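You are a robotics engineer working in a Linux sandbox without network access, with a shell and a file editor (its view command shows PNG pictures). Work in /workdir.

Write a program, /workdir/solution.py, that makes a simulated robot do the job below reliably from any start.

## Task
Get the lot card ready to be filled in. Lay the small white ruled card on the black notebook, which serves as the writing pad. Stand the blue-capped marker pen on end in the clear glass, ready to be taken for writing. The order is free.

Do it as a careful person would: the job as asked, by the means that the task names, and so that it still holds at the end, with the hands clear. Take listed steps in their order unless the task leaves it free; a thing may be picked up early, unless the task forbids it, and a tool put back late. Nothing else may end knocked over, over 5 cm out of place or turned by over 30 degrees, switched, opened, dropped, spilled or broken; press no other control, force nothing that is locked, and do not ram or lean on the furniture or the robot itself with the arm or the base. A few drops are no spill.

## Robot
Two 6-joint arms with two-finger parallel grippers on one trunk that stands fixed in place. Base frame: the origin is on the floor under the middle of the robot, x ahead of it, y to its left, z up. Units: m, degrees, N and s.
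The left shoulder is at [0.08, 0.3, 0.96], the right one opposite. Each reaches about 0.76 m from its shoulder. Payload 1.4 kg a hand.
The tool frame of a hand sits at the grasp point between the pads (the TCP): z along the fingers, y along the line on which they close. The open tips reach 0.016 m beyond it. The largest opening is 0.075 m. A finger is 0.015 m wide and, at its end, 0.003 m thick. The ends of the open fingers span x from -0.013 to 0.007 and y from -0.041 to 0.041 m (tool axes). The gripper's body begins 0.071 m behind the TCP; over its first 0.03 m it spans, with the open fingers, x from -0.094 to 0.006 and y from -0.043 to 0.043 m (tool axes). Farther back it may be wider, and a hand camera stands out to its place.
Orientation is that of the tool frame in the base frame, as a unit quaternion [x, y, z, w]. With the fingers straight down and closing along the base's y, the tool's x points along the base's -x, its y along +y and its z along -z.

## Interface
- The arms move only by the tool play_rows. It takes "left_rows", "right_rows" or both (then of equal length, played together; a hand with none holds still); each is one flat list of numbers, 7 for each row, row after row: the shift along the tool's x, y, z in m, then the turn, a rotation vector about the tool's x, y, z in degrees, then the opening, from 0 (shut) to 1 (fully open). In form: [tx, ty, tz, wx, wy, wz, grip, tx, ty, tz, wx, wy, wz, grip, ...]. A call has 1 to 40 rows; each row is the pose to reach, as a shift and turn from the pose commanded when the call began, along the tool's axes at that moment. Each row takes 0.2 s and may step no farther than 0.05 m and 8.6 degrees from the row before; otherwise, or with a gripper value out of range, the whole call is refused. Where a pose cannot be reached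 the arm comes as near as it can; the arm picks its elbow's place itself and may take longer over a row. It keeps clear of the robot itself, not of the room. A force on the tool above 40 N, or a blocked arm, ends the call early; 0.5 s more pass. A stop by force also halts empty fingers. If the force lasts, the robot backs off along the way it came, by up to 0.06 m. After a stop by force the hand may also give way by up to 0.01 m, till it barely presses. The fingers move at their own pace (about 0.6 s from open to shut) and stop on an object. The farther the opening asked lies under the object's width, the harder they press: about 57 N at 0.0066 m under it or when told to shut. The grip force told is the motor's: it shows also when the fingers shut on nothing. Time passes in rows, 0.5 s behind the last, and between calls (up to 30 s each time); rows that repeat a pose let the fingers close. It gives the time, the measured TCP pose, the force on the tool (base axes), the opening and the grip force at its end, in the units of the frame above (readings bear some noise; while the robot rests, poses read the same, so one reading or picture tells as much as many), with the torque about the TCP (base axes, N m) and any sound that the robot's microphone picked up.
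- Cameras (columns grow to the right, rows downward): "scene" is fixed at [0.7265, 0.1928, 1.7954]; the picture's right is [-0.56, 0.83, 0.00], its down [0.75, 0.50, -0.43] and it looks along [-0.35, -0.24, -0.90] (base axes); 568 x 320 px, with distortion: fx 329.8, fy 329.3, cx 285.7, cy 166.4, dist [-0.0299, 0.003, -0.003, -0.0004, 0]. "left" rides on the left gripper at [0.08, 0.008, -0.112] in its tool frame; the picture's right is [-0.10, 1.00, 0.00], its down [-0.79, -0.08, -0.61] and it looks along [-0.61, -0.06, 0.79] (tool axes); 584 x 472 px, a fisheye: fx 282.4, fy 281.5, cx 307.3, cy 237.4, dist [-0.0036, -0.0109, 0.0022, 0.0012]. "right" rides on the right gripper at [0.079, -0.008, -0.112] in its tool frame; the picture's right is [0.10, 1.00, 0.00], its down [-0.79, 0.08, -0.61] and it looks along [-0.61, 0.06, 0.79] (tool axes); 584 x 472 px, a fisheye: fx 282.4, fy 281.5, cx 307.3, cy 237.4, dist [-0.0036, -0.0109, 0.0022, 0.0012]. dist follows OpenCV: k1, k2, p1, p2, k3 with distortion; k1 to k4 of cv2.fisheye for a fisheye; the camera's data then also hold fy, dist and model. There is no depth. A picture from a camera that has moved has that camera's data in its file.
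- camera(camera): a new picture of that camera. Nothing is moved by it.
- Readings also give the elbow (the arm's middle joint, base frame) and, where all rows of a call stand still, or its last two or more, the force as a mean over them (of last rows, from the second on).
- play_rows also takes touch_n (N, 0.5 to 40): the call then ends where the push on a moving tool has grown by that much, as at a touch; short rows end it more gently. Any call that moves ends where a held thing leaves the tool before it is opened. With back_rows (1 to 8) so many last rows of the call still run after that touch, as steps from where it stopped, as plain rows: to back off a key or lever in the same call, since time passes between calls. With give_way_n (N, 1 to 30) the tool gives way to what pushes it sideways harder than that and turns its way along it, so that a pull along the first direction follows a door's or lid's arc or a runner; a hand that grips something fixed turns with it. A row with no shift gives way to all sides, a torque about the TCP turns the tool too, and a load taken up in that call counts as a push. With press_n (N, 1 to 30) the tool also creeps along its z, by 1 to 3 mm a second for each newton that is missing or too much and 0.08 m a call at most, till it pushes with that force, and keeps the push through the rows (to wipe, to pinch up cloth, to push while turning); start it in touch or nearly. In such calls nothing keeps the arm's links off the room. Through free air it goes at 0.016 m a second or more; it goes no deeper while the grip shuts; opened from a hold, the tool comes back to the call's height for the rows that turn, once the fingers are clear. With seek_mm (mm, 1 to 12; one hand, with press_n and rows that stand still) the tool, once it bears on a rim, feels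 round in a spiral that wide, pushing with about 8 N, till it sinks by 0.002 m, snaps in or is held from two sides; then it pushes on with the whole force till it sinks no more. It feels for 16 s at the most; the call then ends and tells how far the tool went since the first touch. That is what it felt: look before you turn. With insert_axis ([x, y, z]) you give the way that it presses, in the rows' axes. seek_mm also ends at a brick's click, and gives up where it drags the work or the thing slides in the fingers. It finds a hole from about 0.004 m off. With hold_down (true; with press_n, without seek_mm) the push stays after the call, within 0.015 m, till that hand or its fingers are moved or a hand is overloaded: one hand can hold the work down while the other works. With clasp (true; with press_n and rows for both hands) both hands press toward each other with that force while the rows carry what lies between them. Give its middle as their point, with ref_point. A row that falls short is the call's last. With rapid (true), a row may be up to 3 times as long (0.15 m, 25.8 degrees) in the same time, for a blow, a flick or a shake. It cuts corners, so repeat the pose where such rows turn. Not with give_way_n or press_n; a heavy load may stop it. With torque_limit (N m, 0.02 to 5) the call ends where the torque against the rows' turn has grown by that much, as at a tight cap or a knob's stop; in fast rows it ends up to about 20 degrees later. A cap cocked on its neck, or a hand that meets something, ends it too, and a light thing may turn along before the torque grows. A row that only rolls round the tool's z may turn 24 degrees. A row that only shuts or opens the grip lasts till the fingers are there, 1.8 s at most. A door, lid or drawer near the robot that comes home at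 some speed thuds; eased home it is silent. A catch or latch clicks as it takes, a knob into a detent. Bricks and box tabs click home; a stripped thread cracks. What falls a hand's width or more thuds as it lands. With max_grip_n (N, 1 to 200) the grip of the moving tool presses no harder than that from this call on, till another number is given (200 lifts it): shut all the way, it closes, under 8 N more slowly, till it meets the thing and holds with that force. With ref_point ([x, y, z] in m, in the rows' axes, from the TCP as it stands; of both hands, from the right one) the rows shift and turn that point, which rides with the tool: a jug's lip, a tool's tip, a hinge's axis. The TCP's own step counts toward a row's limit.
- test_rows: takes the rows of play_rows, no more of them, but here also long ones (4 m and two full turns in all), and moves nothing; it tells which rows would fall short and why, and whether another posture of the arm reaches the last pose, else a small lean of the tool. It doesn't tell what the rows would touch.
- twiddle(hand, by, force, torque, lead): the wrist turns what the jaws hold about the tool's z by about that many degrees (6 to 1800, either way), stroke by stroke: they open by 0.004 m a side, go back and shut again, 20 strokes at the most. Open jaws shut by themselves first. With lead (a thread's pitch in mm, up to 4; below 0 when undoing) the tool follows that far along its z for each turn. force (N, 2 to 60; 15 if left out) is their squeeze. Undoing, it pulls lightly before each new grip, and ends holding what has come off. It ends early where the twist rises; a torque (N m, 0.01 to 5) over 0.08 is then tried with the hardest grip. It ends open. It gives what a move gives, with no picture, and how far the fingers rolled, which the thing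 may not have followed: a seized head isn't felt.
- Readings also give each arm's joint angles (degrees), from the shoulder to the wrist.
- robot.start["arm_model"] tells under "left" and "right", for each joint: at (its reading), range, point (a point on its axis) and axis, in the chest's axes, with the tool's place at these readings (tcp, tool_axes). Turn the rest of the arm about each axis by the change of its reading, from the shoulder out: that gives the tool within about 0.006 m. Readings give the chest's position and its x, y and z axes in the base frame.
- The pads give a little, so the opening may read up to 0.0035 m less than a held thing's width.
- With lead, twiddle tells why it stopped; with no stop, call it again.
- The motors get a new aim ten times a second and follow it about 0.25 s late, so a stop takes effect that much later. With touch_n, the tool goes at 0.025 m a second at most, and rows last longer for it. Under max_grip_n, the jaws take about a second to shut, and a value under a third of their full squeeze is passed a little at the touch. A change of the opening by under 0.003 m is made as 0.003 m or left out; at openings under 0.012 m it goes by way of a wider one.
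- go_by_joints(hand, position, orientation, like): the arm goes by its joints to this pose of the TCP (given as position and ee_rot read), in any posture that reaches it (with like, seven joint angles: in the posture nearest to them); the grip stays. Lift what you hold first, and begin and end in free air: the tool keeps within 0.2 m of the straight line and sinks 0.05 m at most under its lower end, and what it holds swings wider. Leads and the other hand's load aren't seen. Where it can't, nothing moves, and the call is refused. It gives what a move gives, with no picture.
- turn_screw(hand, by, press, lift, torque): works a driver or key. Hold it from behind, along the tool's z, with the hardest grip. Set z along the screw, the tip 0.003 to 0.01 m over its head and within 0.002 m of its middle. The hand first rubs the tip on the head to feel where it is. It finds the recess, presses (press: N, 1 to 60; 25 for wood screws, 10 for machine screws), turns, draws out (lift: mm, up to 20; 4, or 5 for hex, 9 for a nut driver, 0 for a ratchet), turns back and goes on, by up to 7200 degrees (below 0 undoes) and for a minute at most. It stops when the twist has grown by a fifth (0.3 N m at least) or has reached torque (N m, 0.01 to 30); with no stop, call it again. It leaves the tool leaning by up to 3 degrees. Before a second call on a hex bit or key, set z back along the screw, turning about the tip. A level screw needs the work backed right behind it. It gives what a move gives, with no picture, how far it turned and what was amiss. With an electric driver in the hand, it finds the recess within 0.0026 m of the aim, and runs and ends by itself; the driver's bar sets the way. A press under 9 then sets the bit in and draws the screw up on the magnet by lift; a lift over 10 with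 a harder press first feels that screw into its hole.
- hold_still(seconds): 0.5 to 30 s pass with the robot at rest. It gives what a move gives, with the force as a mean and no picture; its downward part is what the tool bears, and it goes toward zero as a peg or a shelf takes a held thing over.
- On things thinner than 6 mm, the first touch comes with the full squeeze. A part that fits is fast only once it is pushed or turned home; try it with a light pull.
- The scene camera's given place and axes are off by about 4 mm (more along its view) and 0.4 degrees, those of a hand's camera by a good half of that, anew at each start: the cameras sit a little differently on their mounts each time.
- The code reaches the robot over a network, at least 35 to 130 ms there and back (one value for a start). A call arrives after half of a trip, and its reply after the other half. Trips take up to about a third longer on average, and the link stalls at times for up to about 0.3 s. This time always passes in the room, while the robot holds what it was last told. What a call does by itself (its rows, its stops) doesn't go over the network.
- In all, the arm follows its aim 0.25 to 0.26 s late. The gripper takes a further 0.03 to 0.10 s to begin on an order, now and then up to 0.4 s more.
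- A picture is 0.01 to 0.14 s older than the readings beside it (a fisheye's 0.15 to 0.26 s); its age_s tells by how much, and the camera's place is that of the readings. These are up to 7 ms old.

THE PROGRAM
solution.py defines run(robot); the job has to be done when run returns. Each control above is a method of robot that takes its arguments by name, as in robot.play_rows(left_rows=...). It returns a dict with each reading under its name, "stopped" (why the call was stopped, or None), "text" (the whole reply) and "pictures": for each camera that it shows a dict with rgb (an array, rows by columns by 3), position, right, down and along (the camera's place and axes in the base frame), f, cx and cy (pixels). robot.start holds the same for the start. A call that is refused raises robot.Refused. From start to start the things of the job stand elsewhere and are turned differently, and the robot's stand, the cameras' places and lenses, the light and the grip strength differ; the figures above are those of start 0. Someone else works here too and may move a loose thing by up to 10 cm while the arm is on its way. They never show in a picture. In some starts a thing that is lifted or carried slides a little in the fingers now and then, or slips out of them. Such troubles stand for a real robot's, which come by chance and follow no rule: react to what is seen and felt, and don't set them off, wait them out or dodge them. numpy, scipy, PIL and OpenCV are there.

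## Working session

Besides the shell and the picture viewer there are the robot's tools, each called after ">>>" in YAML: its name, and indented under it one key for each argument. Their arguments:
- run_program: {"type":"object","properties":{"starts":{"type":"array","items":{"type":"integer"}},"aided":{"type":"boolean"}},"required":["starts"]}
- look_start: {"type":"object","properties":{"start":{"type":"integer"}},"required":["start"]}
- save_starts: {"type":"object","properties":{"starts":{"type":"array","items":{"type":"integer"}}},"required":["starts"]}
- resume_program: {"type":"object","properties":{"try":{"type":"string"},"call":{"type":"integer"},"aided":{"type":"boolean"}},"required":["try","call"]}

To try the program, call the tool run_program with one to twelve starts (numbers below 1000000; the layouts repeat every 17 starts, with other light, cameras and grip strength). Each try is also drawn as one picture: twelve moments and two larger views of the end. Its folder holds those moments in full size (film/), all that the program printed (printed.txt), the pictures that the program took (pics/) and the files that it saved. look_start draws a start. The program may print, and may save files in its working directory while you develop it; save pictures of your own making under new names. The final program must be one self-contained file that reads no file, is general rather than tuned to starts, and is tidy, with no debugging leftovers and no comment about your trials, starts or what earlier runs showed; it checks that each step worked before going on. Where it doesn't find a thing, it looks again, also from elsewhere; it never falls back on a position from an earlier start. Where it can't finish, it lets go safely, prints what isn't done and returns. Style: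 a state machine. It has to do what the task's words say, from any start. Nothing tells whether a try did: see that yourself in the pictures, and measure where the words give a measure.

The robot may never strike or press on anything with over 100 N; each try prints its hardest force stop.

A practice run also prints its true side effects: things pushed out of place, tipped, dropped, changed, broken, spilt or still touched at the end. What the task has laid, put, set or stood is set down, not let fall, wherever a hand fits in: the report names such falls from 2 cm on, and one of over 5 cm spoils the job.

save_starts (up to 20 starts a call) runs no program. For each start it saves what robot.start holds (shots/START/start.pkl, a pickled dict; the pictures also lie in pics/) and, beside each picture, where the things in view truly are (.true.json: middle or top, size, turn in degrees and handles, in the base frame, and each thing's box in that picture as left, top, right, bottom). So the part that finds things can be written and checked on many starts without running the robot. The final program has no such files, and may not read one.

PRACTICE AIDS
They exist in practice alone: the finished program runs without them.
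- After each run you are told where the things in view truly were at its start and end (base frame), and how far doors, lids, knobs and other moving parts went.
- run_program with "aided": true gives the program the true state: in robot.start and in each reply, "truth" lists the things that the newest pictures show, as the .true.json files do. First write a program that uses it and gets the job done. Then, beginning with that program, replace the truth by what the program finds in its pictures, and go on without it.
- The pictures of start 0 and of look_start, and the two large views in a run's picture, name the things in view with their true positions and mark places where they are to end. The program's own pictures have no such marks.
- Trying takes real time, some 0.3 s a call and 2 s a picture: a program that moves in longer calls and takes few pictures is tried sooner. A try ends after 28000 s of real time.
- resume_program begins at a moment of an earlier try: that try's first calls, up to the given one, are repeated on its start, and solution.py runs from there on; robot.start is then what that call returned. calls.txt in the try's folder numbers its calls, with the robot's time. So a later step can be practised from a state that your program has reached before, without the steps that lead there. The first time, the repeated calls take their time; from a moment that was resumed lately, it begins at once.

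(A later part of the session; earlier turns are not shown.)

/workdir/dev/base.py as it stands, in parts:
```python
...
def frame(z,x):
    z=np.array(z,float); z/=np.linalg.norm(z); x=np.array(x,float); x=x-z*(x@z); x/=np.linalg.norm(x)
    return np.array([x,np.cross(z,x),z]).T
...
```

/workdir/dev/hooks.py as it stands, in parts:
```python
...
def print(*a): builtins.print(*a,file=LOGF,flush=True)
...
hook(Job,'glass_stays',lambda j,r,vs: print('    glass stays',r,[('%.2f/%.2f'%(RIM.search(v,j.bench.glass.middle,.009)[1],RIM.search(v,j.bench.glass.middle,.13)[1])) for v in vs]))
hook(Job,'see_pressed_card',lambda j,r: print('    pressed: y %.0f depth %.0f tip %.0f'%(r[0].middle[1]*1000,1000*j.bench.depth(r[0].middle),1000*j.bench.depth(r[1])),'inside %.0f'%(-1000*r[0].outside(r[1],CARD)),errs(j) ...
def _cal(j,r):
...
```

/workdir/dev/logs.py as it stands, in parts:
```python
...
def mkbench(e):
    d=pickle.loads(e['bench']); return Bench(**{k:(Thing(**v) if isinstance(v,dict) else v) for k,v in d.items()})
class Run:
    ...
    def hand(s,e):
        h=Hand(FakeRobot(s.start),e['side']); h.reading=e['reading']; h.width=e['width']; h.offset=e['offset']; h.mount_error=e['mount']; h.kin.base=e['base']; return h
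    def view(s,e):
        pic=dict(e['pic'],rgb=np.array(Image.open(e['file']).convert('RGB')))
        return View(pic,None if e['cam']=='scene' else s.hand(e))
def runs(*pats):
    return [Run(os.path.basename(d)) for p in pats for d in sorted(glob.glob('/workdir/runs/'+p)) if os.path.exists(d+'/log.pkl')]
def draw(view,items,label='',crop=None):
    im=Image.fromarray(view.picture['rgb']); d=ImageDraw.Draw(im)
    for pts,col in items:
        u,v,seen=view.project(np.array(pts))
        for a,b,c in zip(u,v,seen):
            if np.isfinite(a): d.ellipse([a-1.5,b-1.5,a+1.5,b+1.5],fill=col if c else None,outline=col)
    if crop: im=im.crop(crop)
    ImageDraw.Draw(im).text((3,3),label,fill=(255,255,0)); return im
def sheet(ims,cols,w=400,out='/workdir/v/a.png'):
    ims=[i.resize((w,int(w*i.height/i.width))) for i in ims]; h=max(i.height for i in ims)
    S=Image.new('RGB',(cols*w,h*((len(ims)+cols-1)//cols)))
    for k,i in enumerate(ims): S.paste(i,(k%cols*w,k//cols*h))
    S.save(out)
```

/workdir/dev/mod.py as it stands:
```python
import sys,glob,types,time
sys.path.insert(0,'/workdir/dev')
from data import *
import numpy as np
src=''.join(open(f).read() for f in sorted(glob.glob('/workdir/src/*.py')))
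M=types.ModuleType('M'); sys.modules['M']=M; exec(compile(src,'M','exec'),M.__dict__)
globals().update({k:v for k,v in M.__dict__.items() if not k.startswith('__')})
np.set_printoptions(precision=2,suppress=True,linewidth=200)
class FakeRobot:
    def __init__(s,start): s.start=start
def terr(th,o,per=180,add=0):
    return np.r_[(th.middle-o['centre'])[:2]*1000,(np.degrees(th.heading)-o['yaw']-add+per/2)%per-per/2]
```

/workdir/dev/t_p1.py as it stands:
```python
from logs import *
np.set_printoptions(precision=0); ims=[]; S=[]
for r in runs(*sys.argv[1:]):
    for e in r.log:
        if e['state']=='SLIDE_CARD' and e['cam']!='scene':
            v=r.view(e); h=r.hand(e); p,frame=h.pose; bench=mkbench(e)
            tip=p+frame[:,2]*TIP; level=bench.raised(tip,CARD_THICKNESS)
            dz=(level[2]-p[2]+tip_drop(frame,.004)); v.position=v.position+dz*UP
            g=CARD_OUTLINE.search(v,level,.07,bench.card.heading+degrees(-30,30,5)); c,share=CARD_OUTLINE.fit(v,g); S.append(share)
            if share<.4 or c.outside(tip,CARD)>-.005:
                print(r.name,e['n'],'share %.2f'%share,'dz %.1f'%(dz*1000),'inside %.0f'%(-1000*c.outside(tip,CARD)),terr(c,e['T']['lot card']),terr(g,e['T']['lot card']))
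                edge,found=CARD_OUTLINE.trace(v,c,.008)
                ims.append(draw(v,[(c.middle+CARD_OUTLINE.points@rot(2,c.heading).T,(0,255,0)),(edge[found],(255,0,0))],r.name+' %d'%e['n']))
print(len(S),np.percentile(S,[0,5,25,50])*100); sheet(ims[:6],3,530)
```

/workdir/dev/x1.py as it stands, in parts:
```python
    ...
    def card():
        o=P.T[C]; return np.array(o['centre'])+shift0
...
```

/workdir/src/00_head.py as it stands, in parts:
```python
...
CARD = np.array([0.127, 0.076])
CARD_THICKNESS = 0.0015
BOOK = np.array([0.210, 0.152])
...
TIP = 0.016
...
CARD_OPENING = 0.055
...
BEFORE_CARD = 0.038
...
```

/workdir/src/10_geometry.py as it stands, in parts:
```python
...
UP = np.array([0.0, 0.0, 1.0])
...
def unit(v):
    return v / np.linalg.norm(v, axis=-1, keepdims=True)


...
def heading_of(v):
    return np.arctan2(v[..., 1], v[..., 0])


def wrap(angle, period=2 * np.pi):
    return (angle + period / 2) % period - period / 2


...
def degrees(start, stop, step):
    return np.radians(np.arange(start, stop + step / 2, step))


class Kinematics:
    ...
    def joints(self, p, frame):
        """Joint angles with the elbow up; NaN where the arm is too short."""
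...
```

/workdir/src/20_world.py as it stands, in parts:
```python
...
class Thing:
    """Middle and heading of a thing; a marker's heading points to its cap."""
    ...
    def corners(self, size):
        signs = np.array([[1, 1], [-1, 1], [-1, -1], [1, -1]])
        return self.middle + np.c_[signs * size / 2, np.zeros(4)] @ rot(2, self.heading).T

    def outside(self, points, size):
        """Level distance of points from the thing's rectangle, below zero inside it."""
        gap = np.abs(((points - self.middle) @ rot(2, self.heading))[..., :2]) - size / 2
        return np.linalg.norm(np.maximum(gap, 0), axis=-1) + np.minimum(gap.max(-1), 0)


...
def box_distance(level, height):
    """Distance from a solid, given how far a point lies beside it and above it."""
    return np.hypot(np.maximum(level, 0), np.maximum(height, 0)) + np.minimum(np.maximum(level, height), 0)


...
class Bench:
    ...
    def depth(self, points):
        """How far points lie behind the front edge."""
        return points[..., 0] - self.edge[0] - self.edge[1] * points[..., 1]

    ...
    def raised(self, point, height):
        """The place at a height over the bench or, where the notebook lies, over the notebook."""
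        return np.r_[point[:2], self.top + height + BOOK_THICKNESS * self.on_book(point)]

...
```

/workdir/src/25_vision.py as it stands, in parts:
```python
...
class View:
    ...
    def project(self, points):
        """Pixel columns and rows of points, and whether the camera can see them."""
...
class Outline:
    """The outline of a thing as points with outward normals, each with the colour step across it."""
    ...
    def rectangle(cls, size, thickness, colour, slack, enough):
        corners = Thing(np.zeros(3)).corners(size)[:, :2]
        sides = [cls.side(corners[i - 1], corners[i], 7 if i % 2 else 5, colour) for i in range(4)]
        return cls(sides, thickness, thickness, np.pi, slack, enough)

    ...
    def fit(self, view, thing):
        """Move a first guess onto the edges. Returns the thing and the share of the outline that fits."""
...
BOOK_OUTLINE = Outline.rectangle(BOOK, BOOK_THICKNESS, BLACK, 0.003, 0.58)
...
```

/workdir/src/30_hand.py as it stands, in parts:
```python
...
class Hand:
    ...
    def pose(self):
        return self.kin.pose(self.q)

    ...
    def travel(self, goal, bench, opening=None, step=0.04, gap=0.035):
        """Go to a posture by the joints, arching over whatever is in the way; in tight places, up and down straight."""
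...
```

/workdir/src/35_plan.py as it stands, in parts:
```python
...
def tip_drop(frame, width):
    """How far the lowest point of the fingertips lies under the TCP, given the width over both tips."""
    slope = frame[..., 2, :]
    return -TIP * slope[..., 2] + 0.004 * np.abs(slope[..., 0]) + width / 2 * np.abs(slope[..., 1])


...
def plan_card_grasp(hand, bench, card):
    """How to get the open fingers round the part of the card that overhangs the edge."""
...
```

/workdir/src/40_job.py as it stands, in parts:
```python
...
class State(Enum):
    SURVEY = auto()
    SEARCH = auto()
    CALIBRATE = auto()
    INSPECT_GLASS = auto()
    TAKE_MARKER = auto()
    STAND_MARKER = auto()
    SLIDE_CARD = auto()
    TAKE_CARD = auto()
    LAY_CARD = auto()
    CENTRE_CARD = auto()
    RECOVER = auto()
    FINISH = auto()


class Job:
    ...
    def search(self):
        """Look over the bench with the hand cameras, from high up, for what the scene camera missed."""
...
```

View /workdir/v/a.png

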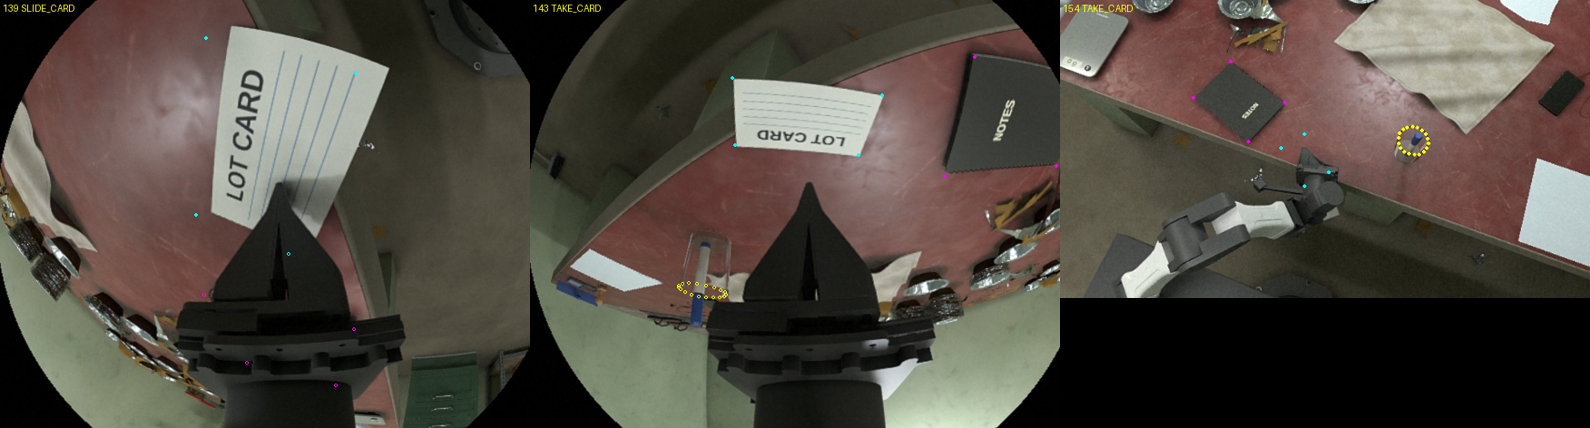

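```bash
cd /workdir/dev; cat > t_tc.py <<'EOF'
from logs import *
np.set_printoptions(precision=0)
for r in runs(*sys.argv[1:]):
    for k,e in enumerate(r.log[:-1]):
        n=r.log[k+1]
        if e['state']=='TAKE_CARD' and e['cam']=='left' and n['state']=='TAKE_CARD' and n['cam']=='scene':
            h=r.hand(e); B=mkbench(n); h.opening=0; h.command=h.reading.copy()
            plan=plan_card_grasp(h,B,B.card); way=unit(plan.frame[:,2]*[1,1,0])
            before=h.kin.joints(plan.p-BEFORE_CARD*way,plan.frame); got=[]
            h.move=lambda path,o=None: got.append(path)
            h.travel(before,B,CARD_OPENING); path=np.vstack([h.q,got[0]])
            path=np.vstack([np.linspace(a,b,5) for a,b in zip(path,path[1:])])
            p,F=h.kin.pose(path); fin=h.FINGER+[0,CARD_OPENING/2,0,0]; S=np.vstack([h.BODY,fin,fin*[1,-1,1,1]])
            P=p[:,None]+S[:,:3]@np.swapaxes(F,1,2); d=box_distance(B.card.outside(P,CARD),np.abs(P[...,2]-B.top))-S[:,3]
            i,j=np.unravel_index(d.argmin(),d.shape)
            print(r.name,'min gap %.0f at %.2f part %d'%(d.min()*1000,i/len(p),j),'end gap %.0f'%(d[-1].min()*1000),'head %.0f'%np.degrees(heading_of(way)),'card %.0f'%np.degrees(wrap(B.card.heading,np.pi)),'depth %.0f'%(1000*B.depth(B.card.middle)),'hold',plan.hold.middle*1000,'calls',n['n']-e['n'])
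EOF
python t_tc.py '028*' '025*'
```

```text
028_start37 min gap 12 at 0.90 part 27 end gap 18 head 10 card 26 depth 35 hold [ 59. -10.   0.] calls 6
028_start38 min gap 18 at 0.91 part 27 end gap 27 head 5 card 85 depth 19 hold [45. 20.  0.] calls 8
028_start39 min gap 6 at 0.91 part 27 end gap 15 head 5 card -27 depth 34 hold [ 58. -10.   0.] calls 8
028_start39 min gap 10 at 0.94 part 27 end gap 16 head 5 card -32 depth 38 hold [ 62. -10.   0.] calls 9
028_start39 min gap 12 at 0.94 part 27 end gap 16 head 5 card -36 depth 38 hold [ 62. -10.   0.] calls 7
028_start40 min gap 12 at 0.90 part 27 end gap 21 head 10 card 4 depth 33 hold [59. -0.  0.] calls 6
028_start41 min gap 18 at 0.89 part 27 end gap 27 head 10 card -87 depth 17 hold [ 39. -20.   0.] calls 8
028_start42 min gap 14 at 0.95 part 27 end gap 20 head -20 card -73 depth 26 hold [ 62. -20.   0.] calls 7
028_start43 min gap 13 at 0.90 part 27 end gap 21 head 15 card -9 depth 40 hold [67. -0.  0.] calls 6
028_start44 min gap 17 at 0.89 part 27 end gap 27 head 10 card 2 depth 41 hold [67. -0.  0.] calls 10
028_start45 min gap 20 at 0.96 part 27 end gap 21 head 25 card 48 depth 35 hold [67. -0.  0.] calls 7
028_start46 min gap 8 at 0.95 part 27 end gap 13 head -5 card -59 depth 18 hold [ 44. -10.   0.] calls 7
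028_start47 min gap 15 at 0.95 part 27 end gap 20 head 10 card -38 depth 42 hold [ 64. -20.   0.] calls 11
028_start48 min gap -4 at 0.95 part 27 end gap 9 head 15 card 52 depth 21 hold [48. -0.  0.] calls 11
025_start14 min gap 9 at 0.95 part 27 end gap 13 head 15 card 51 depth 28 hold [60. 10.  0.] calls 10
025_start15 min gap 20 at 0.91 part 27 end gap 26 head 20 card 10 depth 41 hold [ 63. -20.   0.] calls 6
025_start25 min gap 16 at 0.91 part 27 end gap 22 head -15 card -76 depth 23 hold [ 56. -20.   0.] calls 6
025_start30 min gap 16 at 0.95 part 27 end gap 21 head 10 card -38 depth 43 hold [ 66. -20.   0.] calls 7
025_start31 min gap 9 at 0.95 part 27 end gap 14 head 15 card 52 depth 30 hold [60. 10.  0.] calls 10
025_start34 min gap 2 at 0.90 part 27 end gap 15 head 15 card 73 depth 15 hold [47. 20.  0.] calls 9
025_start35 min gap 17 at 0.90 part 27 end gap 25 head 10 card -90 depth 13 hold [39. -0.  0.] calls 7
025_start36 min gap 9 at 0.93 part 27 end gap 17 head 15 card -12 depth 35 hold [63. -0.  0.] calls 8
025_start8 min gap 21 at 0.91 part 27 end gap 25 head 0 card -75 depth 22 hold [ 46. -20.   0.] calls 11
025_start9 min gap 14 at 0.92 part 27 end gap 22 head 15 card -8 depth 39 hold [67. -0.  0.] calls 6
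```

```bash
cd /workdir; grep -n "" runs/028_start39/log.txt | sed -n '19,200p' | cut -c1-120 | grep -v "standing\|glass stays\|pressed\|held lot\|hold mid" | head -40; cd dev; cat > t_bk.py <<'EOF'
from logs import *
np.set_printoptions(precision=0); ims=[]
r=Run(sys.argv[1]); a,b=int(sys.argv[2]),int(sys.argv[3])
for e in r.log:
    if e['cam']=='scene' and a<=e['n']<=b:
        v=r.view(e); B=mkbench(e); O=BOOK_OUTLINE; m=np.r_[B.book.middle[:2],B.top+O.height]
        g=O.search(v,m,.13); t,sh=O.fit(v,g); T=e['T']['notebook']
        tr,sh2=O.fit(v,Thing(np.r_[T['centre'][:2],m[2]],np.radians(T['yaw'])))
        print(e['n'],e['state'],'share %.2f'%sh,terr(t,T),'from true %.2f'%sh2,terr(tr,T))
        u,w,_=v.project(tr.middle[None]); u,w=int(u[0]),int(w[0])
        ims.append(draw(v,[(t.corners(BOOK),(255,0,255))],'%d'%e['n'],(u-70,w-70,u+70,w+70)))
sheet(ims[-12:],6,260)
EOF
python t_bk.py 028_start39 60 400 | tail -22
```

```text
19:    lowered True reached 7 marker-glass [-15.  -4.  38.] tilt 89 lean 6
20:    [moved marker pen t=79.6] [-5.  5. -4.] to [ 611. -336.  862.] 143.0 87 tcp dist 52
21:    [moved marker pen t=81.6] [16. 20. -4.] to [ 627. -316.  858.] 104.0 75 tcp dist 122
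22:INSPECT_GLASS t=82 call 49 c[2 8] b[4 5] m- g[-5 12]
24:SURVEY t=90 call 53 c[2 8] b[4 5] m- g[ 0 12]
25:SLIDE_CARD t=94 call 55 c[2 8] b[4 5] m- g[ 0 12]
26:    [moved notebook t=99.6] [26. 90.  0.] to [574. 371. 788.] -23.0 0 tcp dist 316
31:SLIDE_CARD t=111 call 66 c[-1  1] b[-22 -85] m- g[ 0 12]
35:TAKE_CARD t=122 call 75 c[-1  2] b[-22 -85] m- g[ 0 12]
36:    [moved lot card t=130.0] [-6. -1.  0.] to [ 470. -106.  783.] 151.0 0 tcp dist 87
37:    [moved lot card t=136.8] [ 3. -1. 19.] to [ 473. -107.  802.] 152.0 16 tcp dist 58
40:LAY_CARD t=141 call 85 c[-42   1] b[-22 -85] m- g[ 0 12]
47:LAY_CARD: the card could not be brought onto the notebook
48:RECOVER t=160 call 102 c[ -58 -378] b[4 4] m- g[ 0 12]
51:    [moved lot card t=174.3] [  2.   0. -32.] to [ 567. -107.  783.] 148.0 0 tcp dist 91
52:SURVEY t=176 call 109 c[-87   3] b[4 4] m- g[ 0 12]
54:SLIDE_CARD t=182 call 111 c[2 9] b[4 4] m- g[ 0 12]
59:TAKE_CARD t=200 call 122 c[ 0 -2] b[4 4] m- g[ 0 12]
60:    [moved lot card t=216.2] [ 3. -3. 19.] to [ 480. -104.  802.] 145.0 16 tcp dist 63
63:LAY_CARD t=220 call 133 c[-43   3] b[4 4] m- g[ 0 12]
74:LAY_CARD: the card could not be brought onto the notebook
75:RECOVER t=251 call 153 c[ -92 -470] b[ -35 -101] m- g[ 0 12]
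78:    [moved lot card t=262.6] [  2.  -1. -30.] to [574. -96. 783.] 145.0 0 tcp dist 91
79:SURVEY t=264 call 158 c[-88   1] b[ -35 -101] m- g[ 0 12]
81:SLIDE_CARD t=270 call 160 c[2 8] b[4 4] m- g[ 0 12]
86:TAKE_CARD t=288 call 171 c[-1 -1] b[4 4] m- g[ 0 12]
87:    [moved lot card t=302.2] [ 3. -1. 20.] to [484. -82. 803.] 142.0 16 tcp dist 67
89:LAY_CARD t=306 call 180 c[-47   3] b[4 4] m- g[ 0 12]
92:    [moved lot card t=318.4] [  1.  -1. -34.] to [580. 361. 796.] 137.0 0 tcp dist 92
93:SURVEY t=320 call 186 c[ -95 -437] b[4 4] m- g[ 0 12]
95:CENTRE_CARD t=326 call 188 c[3 6] b[3 4] m- g[ 0 12]
100:SURVEY t=338 call 199 c[-2 12] b[3 4] m- g[ 0 12]
102:CENTRE_CARD t=342 call 201 c[3 6] b[4 4] m- g[-1 12]
107:SURVEY t=355 call 212 c[-1 13] b[4 4] m- g[-1 12]
109:CENTRE_CARD t=358 call 214 c[3 6] b[4 4] m- g[ 0 12]
114:SURVEY t=371 call 225 c[-2 12] b[4 4] m- g[ 0 12]
116:Not done: the card does not lie on the notebook.
117:END {'lot card': ([0.58, 0.363, 0.796], 136.0, 0), 'notebook': ([0.574, 0.371, 0.788], -23.0, 0), 'marker pen': ([0.
94 LAY_CARD share 0.71 [  5.   4. -90.] from true 0.00 [0. 0. 0.]
100 LAY_CARD share 0.58 [ -35. -100.  -87.] from true 0.00 [0. 0. 0.]
102 LAY_CARD share 0.71 [  4.   4. -90.] from true 0.00 [0. 0. 0.]
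103 RECOVER share 0.67 [ 5.  5. 90.] from true 0.00 [0. 0. 0.]
111 SURVEY share 0.88 [ 4.  4. 90.] from true 0.00 [0. 0. 0.]
133 TAKE_CARD share 0.88 [ 4.  4. 90.] from true 0.00 [0. 0. 0.]
136 LAY_CARD share 0.58 [ -38. -105.  -86.] from true 0.00 [0. 0. 0.]
141 LAY_CARD share 0.62 [ 3.  3. 90.] from true 0.00 [0. 0. 0.]
143 LAY_CARD share 0.42 [ -38. -102.  -88.] from true 0.00 [0. 0. 0.]
145 LAY_CARD share 0.62 [ -35. -102.  -87.] from true 0.00 [0. 0. 0.]
148 LAY_CARD share 0.62 [ 4.  3. 90.] from true 0.00 [0. 0. 0.]
150 LAY_CARD share 0.50 [ -37. -100.  -88.] from true 0.00 [0. 0. 0.]
152 LAY_CARD share 0.71 [ -35. -101.  -86.] from true 0.00 [0. 0. 0.]
154 RECOVER share 0.54 [-39. -99. -89.] from true 0.00 [0. 0. 0.]
160 SURVEY share 0.88 [ 4.  4. 90.] from true 0.00 [0. 0. 0.]
180 TAKE_CARD share 0.88 [ 4.  4. 90.] from true 0.00 [0. 0. 0.]
182 LAY_CARD share 0.75 [ 4.  4. 90.] from true 0.00 [0. 0. 0.]
184 LAY_CARD share 0.79 [ 4.  4. 90.] from true 0.00 [0. 0. 0.]
188 SURVEY share 0.83 [ 3.  4. 90.] from true 0.00 [0. 0. 0.]
201 SURVEY share 0.83 [ 4.  4. 90.] from true 0.00 [0. 0. 0.]
214 SURVEY share 0.83 [ 4.  4. 90.] from true 0.00 [0. 0. 0.]
227 SURVEY share 0.83 [ 4.  4. 90.] from true 0.00 [0. 0. 0.]
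```

View /workdir/v/a.png

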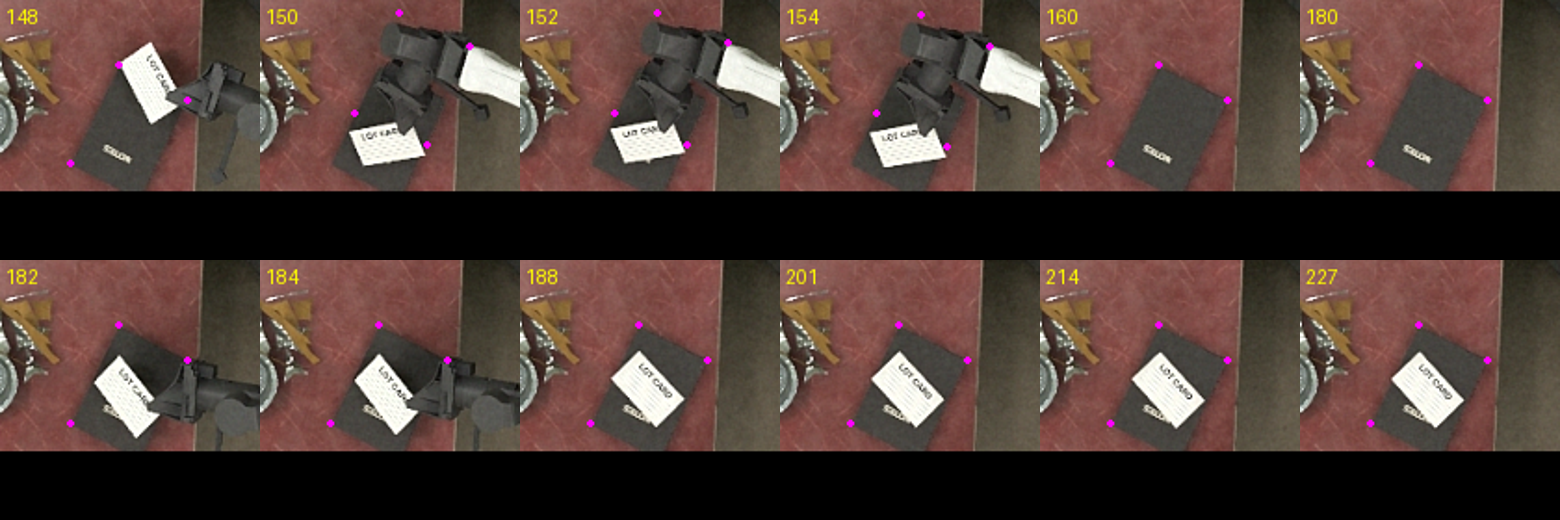

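```bash
cd /workdir; sed -n '95,113p' runs/028_start39/log.txt | cut -c1-120 | grep -v standing; grep -B3 -A3 "missed" runs/028_start37/log.txt runs/028_start46/log.txt | cut -c1-150; cd dev; python t_p1.py 028_start44 028_start46
```

```text
CENTRE_CARD t=326 call 188 c[3 6] b[3 4] m- g[ 0 12]
    pressed: y 373 depth 133 tip 137 inside 38 c[ 0 12]  left tilt 35 roll 85
    pressed: y 374 depth 134 tip 139 inside 38 c[ 0 12]  left tilt 37 roll 85
    pressed: y 375 depth 133 tip 138 inside 38 c[-1 13]  left tilt 38 roll 85
    pressed: y 374 depth 128 tip 133 inside 38 c[-1 12]  left tilt 38 roll 85
SURVEY t=338 call 199 c[-2 12] b[3 4] m- g[ 0 12]
CENTRE_CARD t=342 call 201 c[3 6] b[4 4] m- g[-1 12]
    pressed: y 371 depth 133 tip 137 inside 37 c[0 9]  left tilt 35 roll 85
    pressed: y 375 depth 136 tip 140 inside 38 c[-1 13]  left tilt 37 roll 85
    pressed: y 375 depth 133 tip 136 inside 38 c[-1 13]  left tilt 38 roll 85
    pressed: y 376 depth 128 tip 131 inside 37 c[-1 13]  left tilt 38 roll 85
SURVEY t=355 call 212 c[-1 13] b[4 4] m- g[-1 12]
CENTRE_CARD t=358 call 214 c[3 6] b[4 4] m- g[ 0 12]
    pressed: y 372 depth 132 tip 136 inside 38 c[0 9]  left tilt 35 roll 85
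    pressed: y 375 depth 134 tip 139 inside 36 c[-1 12]  left tilt 36 roll 85
    pressed: y 375 depth 133 tip 136 inside 38 c[ 0 12]  left tilt 37 roll 85
    pressed: y 375 depth 129 tip 132 inside 38 c[-2 12]  left tilt 37 roll 85
runs/028_start37/log.txt-    standing 1 0.00
runs/028_start37/log.txt-TAKE_MARKER t=52 call 27 c[-4  5] b[-2  4] m[-3  7] g[-6  8]
runs/028_start37/log.txt-    [moved marker pen t=60.9] [-31. -75.   0.] to [ 604. -267.  791.] -80.0 0 tcp dist 49
runs/028_start37/log.txt:TAKE_MARKER: the fingers missed the marker
runs/028_start37/log.txt-RECOVER t=63 call 33 c[-4  5] b[-2  4] m[26 82] g[-6  8]
runs/028_start37/log.txt-SURVEY t=66 call 35 c[-4  5] b[-2  4] m[26 82] g[-6  8]
runs/028_start37/log.txt-INSPECT_GLASS t=72 call 37 c[-4  5] b[-2  4] m[-3  7] g[-5  9]
--
runs/028_start46/log.txt-    standing 1 0.00
runs/028_start46/log.txt-TAKE_MARKER t=68 call 36 c[ 0 -9] b[-1 -9] m[ 1 -9] g[ -1 -13]
runs/028_start46/log.txt-    [moved marker pen t=75.0] [ 0. 51.  0.] to [ 639. -166.  791.] -175.0 18 tcp dist 62
runs/028_start46/log.txt:TAKE_MARKER: the fingers missed the marker
runs/028_start46/log.txt-RECOVER t=78 call 43 c[ 0 -9] b[-1 -9] m[ -6 -66] g[ -1 -13]
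runs/028_start46/log.txt-SURVEY t=81 call 45 c[ 0 -9] b[-1 -9] m[ -6 -66] g[ -1 -13]
runs/028_start46/log.txt-INSPECT_GLASS t=85 call 47 c[ 0 -9] b[-1 -9] m[ 1 -9] g[-2 -7]
028_start44 95 share 0.33 dz 1.7 inside -4 [ -1. -36.  -9.] [ -7. -33. -15.]
028_start46 95 share 0.42 dz 9.0 inside -14 [-21.  12.  -0.] [-22.  18.  -5.]
14 [33. 39. 54. 60.]
```

View /workdir/v/a.png

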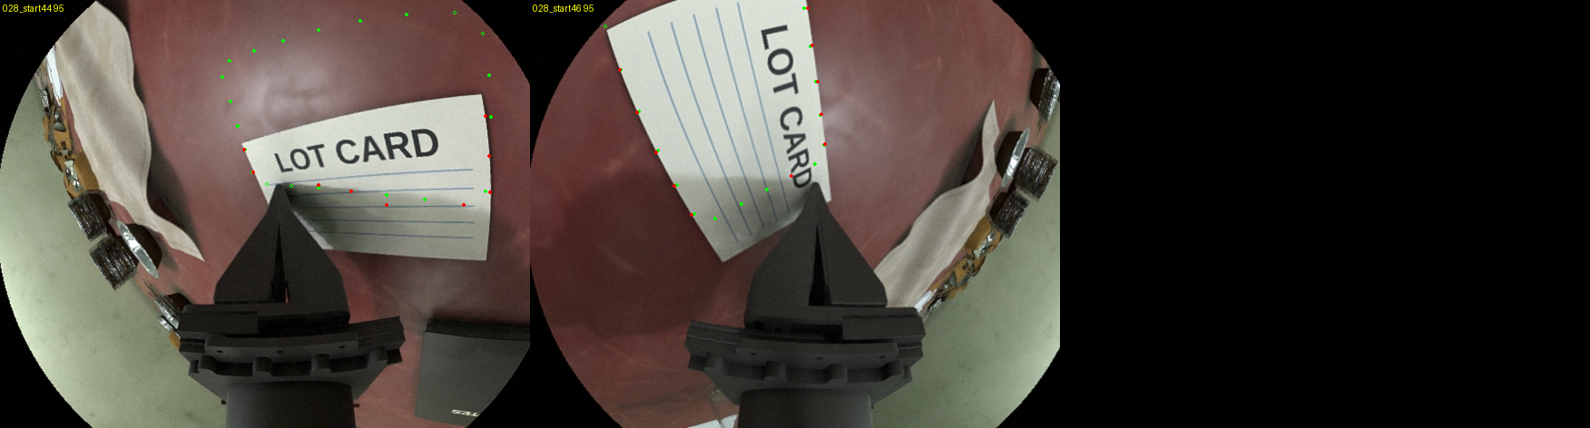

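```bash
cd /workdir/dev; cat > t_p2.py <<'EOF'
from logs import *
np.set_printoptions(precision=2); D=[]
for r in runs(*sys.argv[1:]):
    for e in r.log:
        if e['state']=='SLIDE_CARD' and e['cam']!='scene':
            v=r.view(e); h=r.hand(e); p,frame=h.pose; bench=mkbench(e)
            tip=p+frame[:,2]*TIP; level=bench.raised(tip,CARD_THICKNESS)
            v.position=v.position+(level[2]-p[2]+tip_drop(frame,.004))*UP
            T=e['T']['lot card']; t=Thing(np.array(T['centre'])+r.shift,np.radians(T['yaw']))
            if t.outside(tip,CARD)>0: continue
            D.append((r.name,e['n'],v,level,bench,t,tip))
for w in ([0,2.5,0],[-1,3,0],[-2,3.5,0],[-3,4,0],[-3.5,4,0],[-2,3,0]):
    O=Outline.rectangle(CARD,CARD_THICKNESS,np.array(w,float),.0015,.6); E=[];S=[]
    for nm,n,v,level,bench,t,tip in D:
        c,sh=O.fit(v,O.search(v,level,.07,bench.card.heading+degrees(-30,30,5))); E.append((c.middle-t.middle)[:2]*1000); S.append(sh)
    E=np.array(E); e=np.linalg.norm(E,axis=1)
    print(w,len(E),'err',np.percentile(e,[50,90,99,100]),'n>15',(e>15).sum(),'x err',np.percentile(E[:,0],[1,50,99]),'share',np.percentile(S,[0,2,10,50]))
EOF
python t_p2.py '019*' '022*' '025*' '028*'
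```

```text
[0, 2.5, 0] 219 err [ 2.99  5.72 26.24 53.15] n>15 3 x err [-5.02 -1.26  4.08] share [0.25 0.5  0.58 0.71]
[-1, 3, 0] 219 err [ 2.94  5.57 10.24 29.83] n>15 1 x err [-5.   -1.21  4.1 ] share [0.42 0.5  0.58 0.71]
[-2, 3.5, 0] 219 err [ 2.98  5.57 10.22 11.02] n>15 0 x err [-4.99 -1.17  4.13] share [0.5  0.5  0.58 0.71]
[-3, 4, 0] 219 err [ 3.    5.59 10.19 11.03] n>15 0 x err [-4.98 -1.18  4.16] share [0.5  0.5  0.58 0.67]
[-3.5, 4, 0] 219 err [ 2.95  5.52 10.13 10.47] n>15 0 x err [-4.85 -1.18  4.21] share [0.46 0.5  0.54 0.67]
[-2, 3, 0] 219 err [ 2.96  5.46 10.17 10.5 ] n>15 0 x err [-4.73 -1.2   4.14] share [0.46 0.5  0.58 0.67]
```

```bash
cd /workdir && wc -l src/*.py && cat src/00_head.py src/10_geometry.py src/20_world.py
```

```text
   62 src/00_head.py
  112 src/10_geometry.py
   84 src/20_world.py
  327 src/25_vision.py
   39 src/27_calib.py
  199 src/30_hand.py
  249 src/35_plan.py
  508 src/40_job.py
 1580 total
"""Stand the marker in the glass and lay the lot card on the notebook.

The job is a state machine (class Job). Lengths are in metres, angles in radians,
places in the base frame.
"""
from collections import Counter
from copy import copy
from dataclasses import dataclass, replace
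from enum import Enum, auto

import cv2
import numpy as np
from scipy.ndimage import gaussian_filter1d
from scipy.optimize import least_squares
from scipy.spatial.transform import Rotation

# Sizes of the things.
CARD = np.array([0.127, 0.076])
CARD_THICKNESS = 0.0015
BOOK = np.array([0.210, 0.152])
BOOK_THICKNESS = 0.013
MARKER_LENGTH = 0.135
MARKER_RADIUS = 0.0088
BARREL_RADIUS = 0.0083
CAP_LENGTH = 0.047
BUTT_LENGTH = 0.007
GLASS_RADIUS = 0.038
GLASS_HEIGHT = 0.092
GLASS_FLOOR = 0.012
BENCH_HEIGHT_GUESS = 0.78               # only for the first look; the height is then measured

# The shelf that carries the arms.
TRUNK_FRONT = 0.173
TRUNK_TOP = 0.862

# The gripper, in its tool frame.
MAX_OPENING = 0.075
TIP = 0.016
CAMERA_PLACE = np.array([0.08, 0.0, -0.112])
CLEAR_VIEW = np.array([-0.24, 0.0, 0.97])   # a line of sight that the fingers do not hide
VIEW_PAST_LOAD = np.array([-0.23, 0.3, 0.93])   # one that a held marker does not hide either

# The handling.
MARKER_HOLD = 0.02                      # from the held end of the marker to the fingers
MARKER_OPENING = 0.05
MARKER_PRESS = 0.006                    # how far under the bench the soft arm is aimed as it takes the marker
OVER_MARKER = 0.06
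OVER_GLASS = 0.105
CARD_OPENING = 0.055
OVER_CARD = 0.03
CARD_PRESS = 0.013                      # how far under the card the soft arm is aimed while it slides it
TIP_MARGIN = 0.012                      # from the pressing fingertip to the edges of card and bench
BEFORE_CARD = 0.038
UNDER_CARD = 0.012                      # from the card's near edge down to the open lower finger
EDGE_GAP = 0.008                        # from the end of the red top to the lower fingertip
CARD_REST = 0.011                       # least way from there to the middle of the overhanging card
LAY_DIP = np.radians(25)                # slope of the card as its far edge touches down
LEAVE_DIP = np.radians(40)              # slope of the lower finger as it slips out from under the card


class StepFailed(Exception):
    """A step did not work; the job looks at the bench again and goes on from what it sees."""
# ---------------------------------------------------------------- geometry

UP = np.array([0.0, 0.0, 1.0])
DOWN = np.diag([-1.0, 1.0, -1.0])       # tool frame with the fingers straight down


def rot(axis, angle):
    """Rotation matrices about the base axis 0, 1 or 2; the angle may be an array."""
    angle = np.asarray(angle, float)
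    i, j = (axis + 1) % 3, (axis + 2) % 3
    m = np.zeros(angle.shape + (3, 3))
    m[..., axis, axis] = 1
    m[..., i, i] = m[..., j, j] = np.cos(angle)
    m[..., j, i] = np.sin(angle)
    m[..., i, j] = -np.sin(angle)
    return m


def turn(m, v):
    return np.einsum("...ij,...j->...i", m, v)


def unit(v):
    return v / np.linalg.norm(v, axis=-1, keepdims=True)


def along(angle):
    """Level unit vectors with the given heading."""
    return np.stack([np.cos(angle), np.sin(angle), np.zeros_like(angle)], -1)


def heading_of(v):
    return np.arctan2(v[..., 1], v[..., 0])


def wrap(angle, period=2 * np.pi):
    return (angle + period / 2) % period - period / 2


def aim(heading, tilt, roll=0.0):
    """Tool frame that leans from straight down towards a heading, rolled about its fingers."""
    return rot(2, heading) @ rot(1, -np.asarray(tilt)) @ DOWN @ rot(2, roll)


def grid(*axes):
    """All combinations of the given values, as one flat array for each axis."""
    return [a.ravel() for a in np.meshgrid(*axes, indexing="ij")]


def degrees(start, stop, step):
    return np.radians(np.arange(start, stop + step / 2, step))


class Kinematics:
    """Closed-form kinematics of one arm: a turn, three pitches, a yaw and a roll."""

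    JOINTS = [0, 1, 3, 4, 5, 6]

    def __init__(self, start, side):
        model = start["arm_model"][side]
        at, self.range = (np.radians(model[k])[self.JOINTS] for k in ("at", "range"))
        point, axis = (np.array(model[k])[self.JOINTS] for k in ("point", "axis"))
        self.base = point[0] + start["chest position"]
        self.sign = np.sign([axis[0, 2], axis[4, 0], axis[5, 2]])
        back = rot(2, -self.sign[0] * at[0])
        local = (point - point[0]) @ back.T
        self.shoulder = local[1]
        self.upper = rot(1, -at[1]) @ (local[2] - local[1])
        self.fore = rot(1, -at[1] - at[2]) @ (local[3] - local[2])
        link = rot(1, at[1:4].sum()) @ UP
        self.link = (local[4] - local[3]) @ link
        wrist = point[0] + back.T @ (local[3] + self.link * link)
        self.reach = np.array(model["tool_axes"]) @ (model["tcp"] - wrist)

    def chain(self, q):
        """Places of elbow, pitch joint, wrist and TCP, and the tool frame."""
        swing = rot(2, self.sign[0] * q[..., 0])
        pitch = np.cumsum(q[..., 1:4], -1)
        elbow = self.base + turn(swing, self.shoulder + rot(1, pitch[..., 0]) @ self.upper)
        knuckle = elbow + turn(swing, rot(1, pitch[..., 1]) @ self.fore)
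        wrist = knuckle + turn(swing, rot(1, pitch[..., 2]) @ UP) * self.link
        frame = (swing @ rot(1, pitch[..., 2] - np.pi) @ rot(0, self.sign[1] * (q[..., 4] - np.pi / 2))
                 @ rot(2, self.sign[2] * q[..., 5]) @ DOWN)
        return elbow, knuckle, wrist, wrist + frame @ self.reach, frame

    def pose(self, q):
        return self.chain(q)[3:]

    def joints(self, p, frame):
        """Joint angles with the elbow up; NaN where the arm is too short."""
        wrist = p - frame @ self.reach - self.base
        back = rot(2, -heading_of(wrist))
        local = back @ frame
        pitch = np.arctan2(local[..., 0, 2], local[..., 2, 2]) % (2 * np.pi)
        yaw = np.arcsin(np.clip(local[..., 1, 2], -1, 1))
        rest = rot(0, -yaw) @ rot(1, np.pi - pitch) @ local @ DOWN
        span = turn(back, wrist) - self.shoulder - self.link * (rot(1, pitch) @ UP)
        a, b = np.linalg.norm(self.upper), np.linalg.norm(self.fore)
        cosine = (span[..., 0] ** 2 + span[..., 2] ** 2 - a * a - b * b) / (2 * a * b)
        bend = np.arccos(np.where(np.abs(cosine) < 1, cosine, np.nan))
        lean_upper, lean_fore = (np.arctan2(v[0], v[2]) for v in (self.upper, self.fore))
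        q2 = (np.arctan2(span[..., 0], span[..., 2]) - lean_upper
              - np.arctan2(b * np.sin(bend), a + b * np.cos(bend)))
        q3 = bend + lean_upper - lean_fore
        return np.stack(np.broadcast_arrays(
            self.sign[0] * heading_of(wrist), q2, q3, pitch - q2 - q3, np.pi / 2 + self.sign[1] * yaw,
            self.sign[2] * np.arctan2(rest[..., 1, 0], rest[..., 0, 0])), -1)

    def margin(self, q):
        """Degrees left to the nearest joint limit; far below zero out of reach."""
        left = np.minimum(q - self.range[:, 0], self.range[:, 1] - q).min(-1)
        return np.nan_to_num(np.degrees(left), nan=-180.0)


# ---------------------------------------------------------------- the bench

@dataclass
class Thing:
    """Middle and heading of a thing; a marker's heading points to its cap."""
    middle: np.ndarray
    heading: float = 0.0

    def corners(self, size):
        signs = np.array([[1, 1], [-1, 1], [-1, -1], [1, -1]])
        return self.middle + np.c_[signs * size / 2, np.zeros(4)] @ rot(2, self.heading).T

    def outside(self, points, size):
        """Level distance of points from the thing's rectangle, below zero inside it."""
        gap = np.abs(((points - self.middle) @ rot(2, self.heading))[..., :2]) - size / 2
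        return np.linalg.norm(np.maximum(gap, 0), axis=-1) + np.minimum(gap.max(-1), 0)


@dataclass
class MarkerHold:
    """The held marker in the tool frame: from the pivot between the pads it runs one way to its foot."""
    pivot: np.ndarray
    way: np.ndarray
    length: float
    by_cap: bool

    @property
    def foot(self):
        return self.pivot + self.length * self.way


def level_distance(a, b):
    return np.linalg.norm((a - b)[..., :2], axis=-1)


def box_distance(level, height):
    """Distance from a solid, given how far a point lies beside it and above it."""
    return np.hypot(np.maximum(level, 0), np.maximum(height, 0)) + np.minimum(np.maximum(level, height), 0)


@dataclass
class Bench:
    """What is known of the bench and of the things on it."""
    top: float = BENCH_HEIGHT_GUESS
    edge: tuple = (0.0, 0.0)            # the front edge: x = edge[0] + edge[1] * y
    card: Thing = None
    book: Thing = None
    marker: Thing = None                # while it lies on the bench
    glass: Thing = None                 # the middle of its rim
    marker_stands: bool = False

    def depth(self, points):
        """How far points lie behind the front edge."""
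        return points[..., 0] - self.edge[0] - self.edge[1] * points[..., 1]

    def on_book(self, point):
        return self.book is not None and self.book.outside(point, BOOK) < 0

    def raised(self, point, height):
        """The place at a height over the bench or, where the notebook lies, over the notebook."""
        return np.r_[point[:2], self.top + height + BOOK_THICKNESS * self.on_book(point)]

    def distance(self, points):
        """Distance of points from the bench, the things on it and the robot's own trunk."""
        trunk = box_distance(points[..., 0] - TRUNK_FRONT, points[..., 2] - TRUNK_TOP)
        top = box_distance(-self.depth(points), points[..., 2] - self.top)
        return np.minimum(np.minimum(trunk, top), self.distance_from_things(points))

    def distance_from_things(self, points):
        height = points[..., 2] - self.top
        gaps = [np.full(height.shape, np.inf)]
        if self.book is not None:
            gaps.append(box_distance(self.book.outside(points, BOOK), height - BOOK_THICKNESS))
        if self.marker is not None:
            size = np.array([MARKER_LENGTH, 2 * MARKER_RADIUS])
            gaps.append(box_distance(self.marker.outside(points, size), height - 2 * MARKER_RADIUS))
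        if self.glass is not None:
            aside = level_distance(points, self.glass.middle) - GLASS_RADIUS
            gaps.append(box_distance(aside, height - GLASS_HEIGHT))
            if self.marker_stands:
                gaps.append(box_distance(aside - 0.02, height - GLASS_FLOOR - MARKER_LENGTH))
        return np.min(gaps, 0)
```

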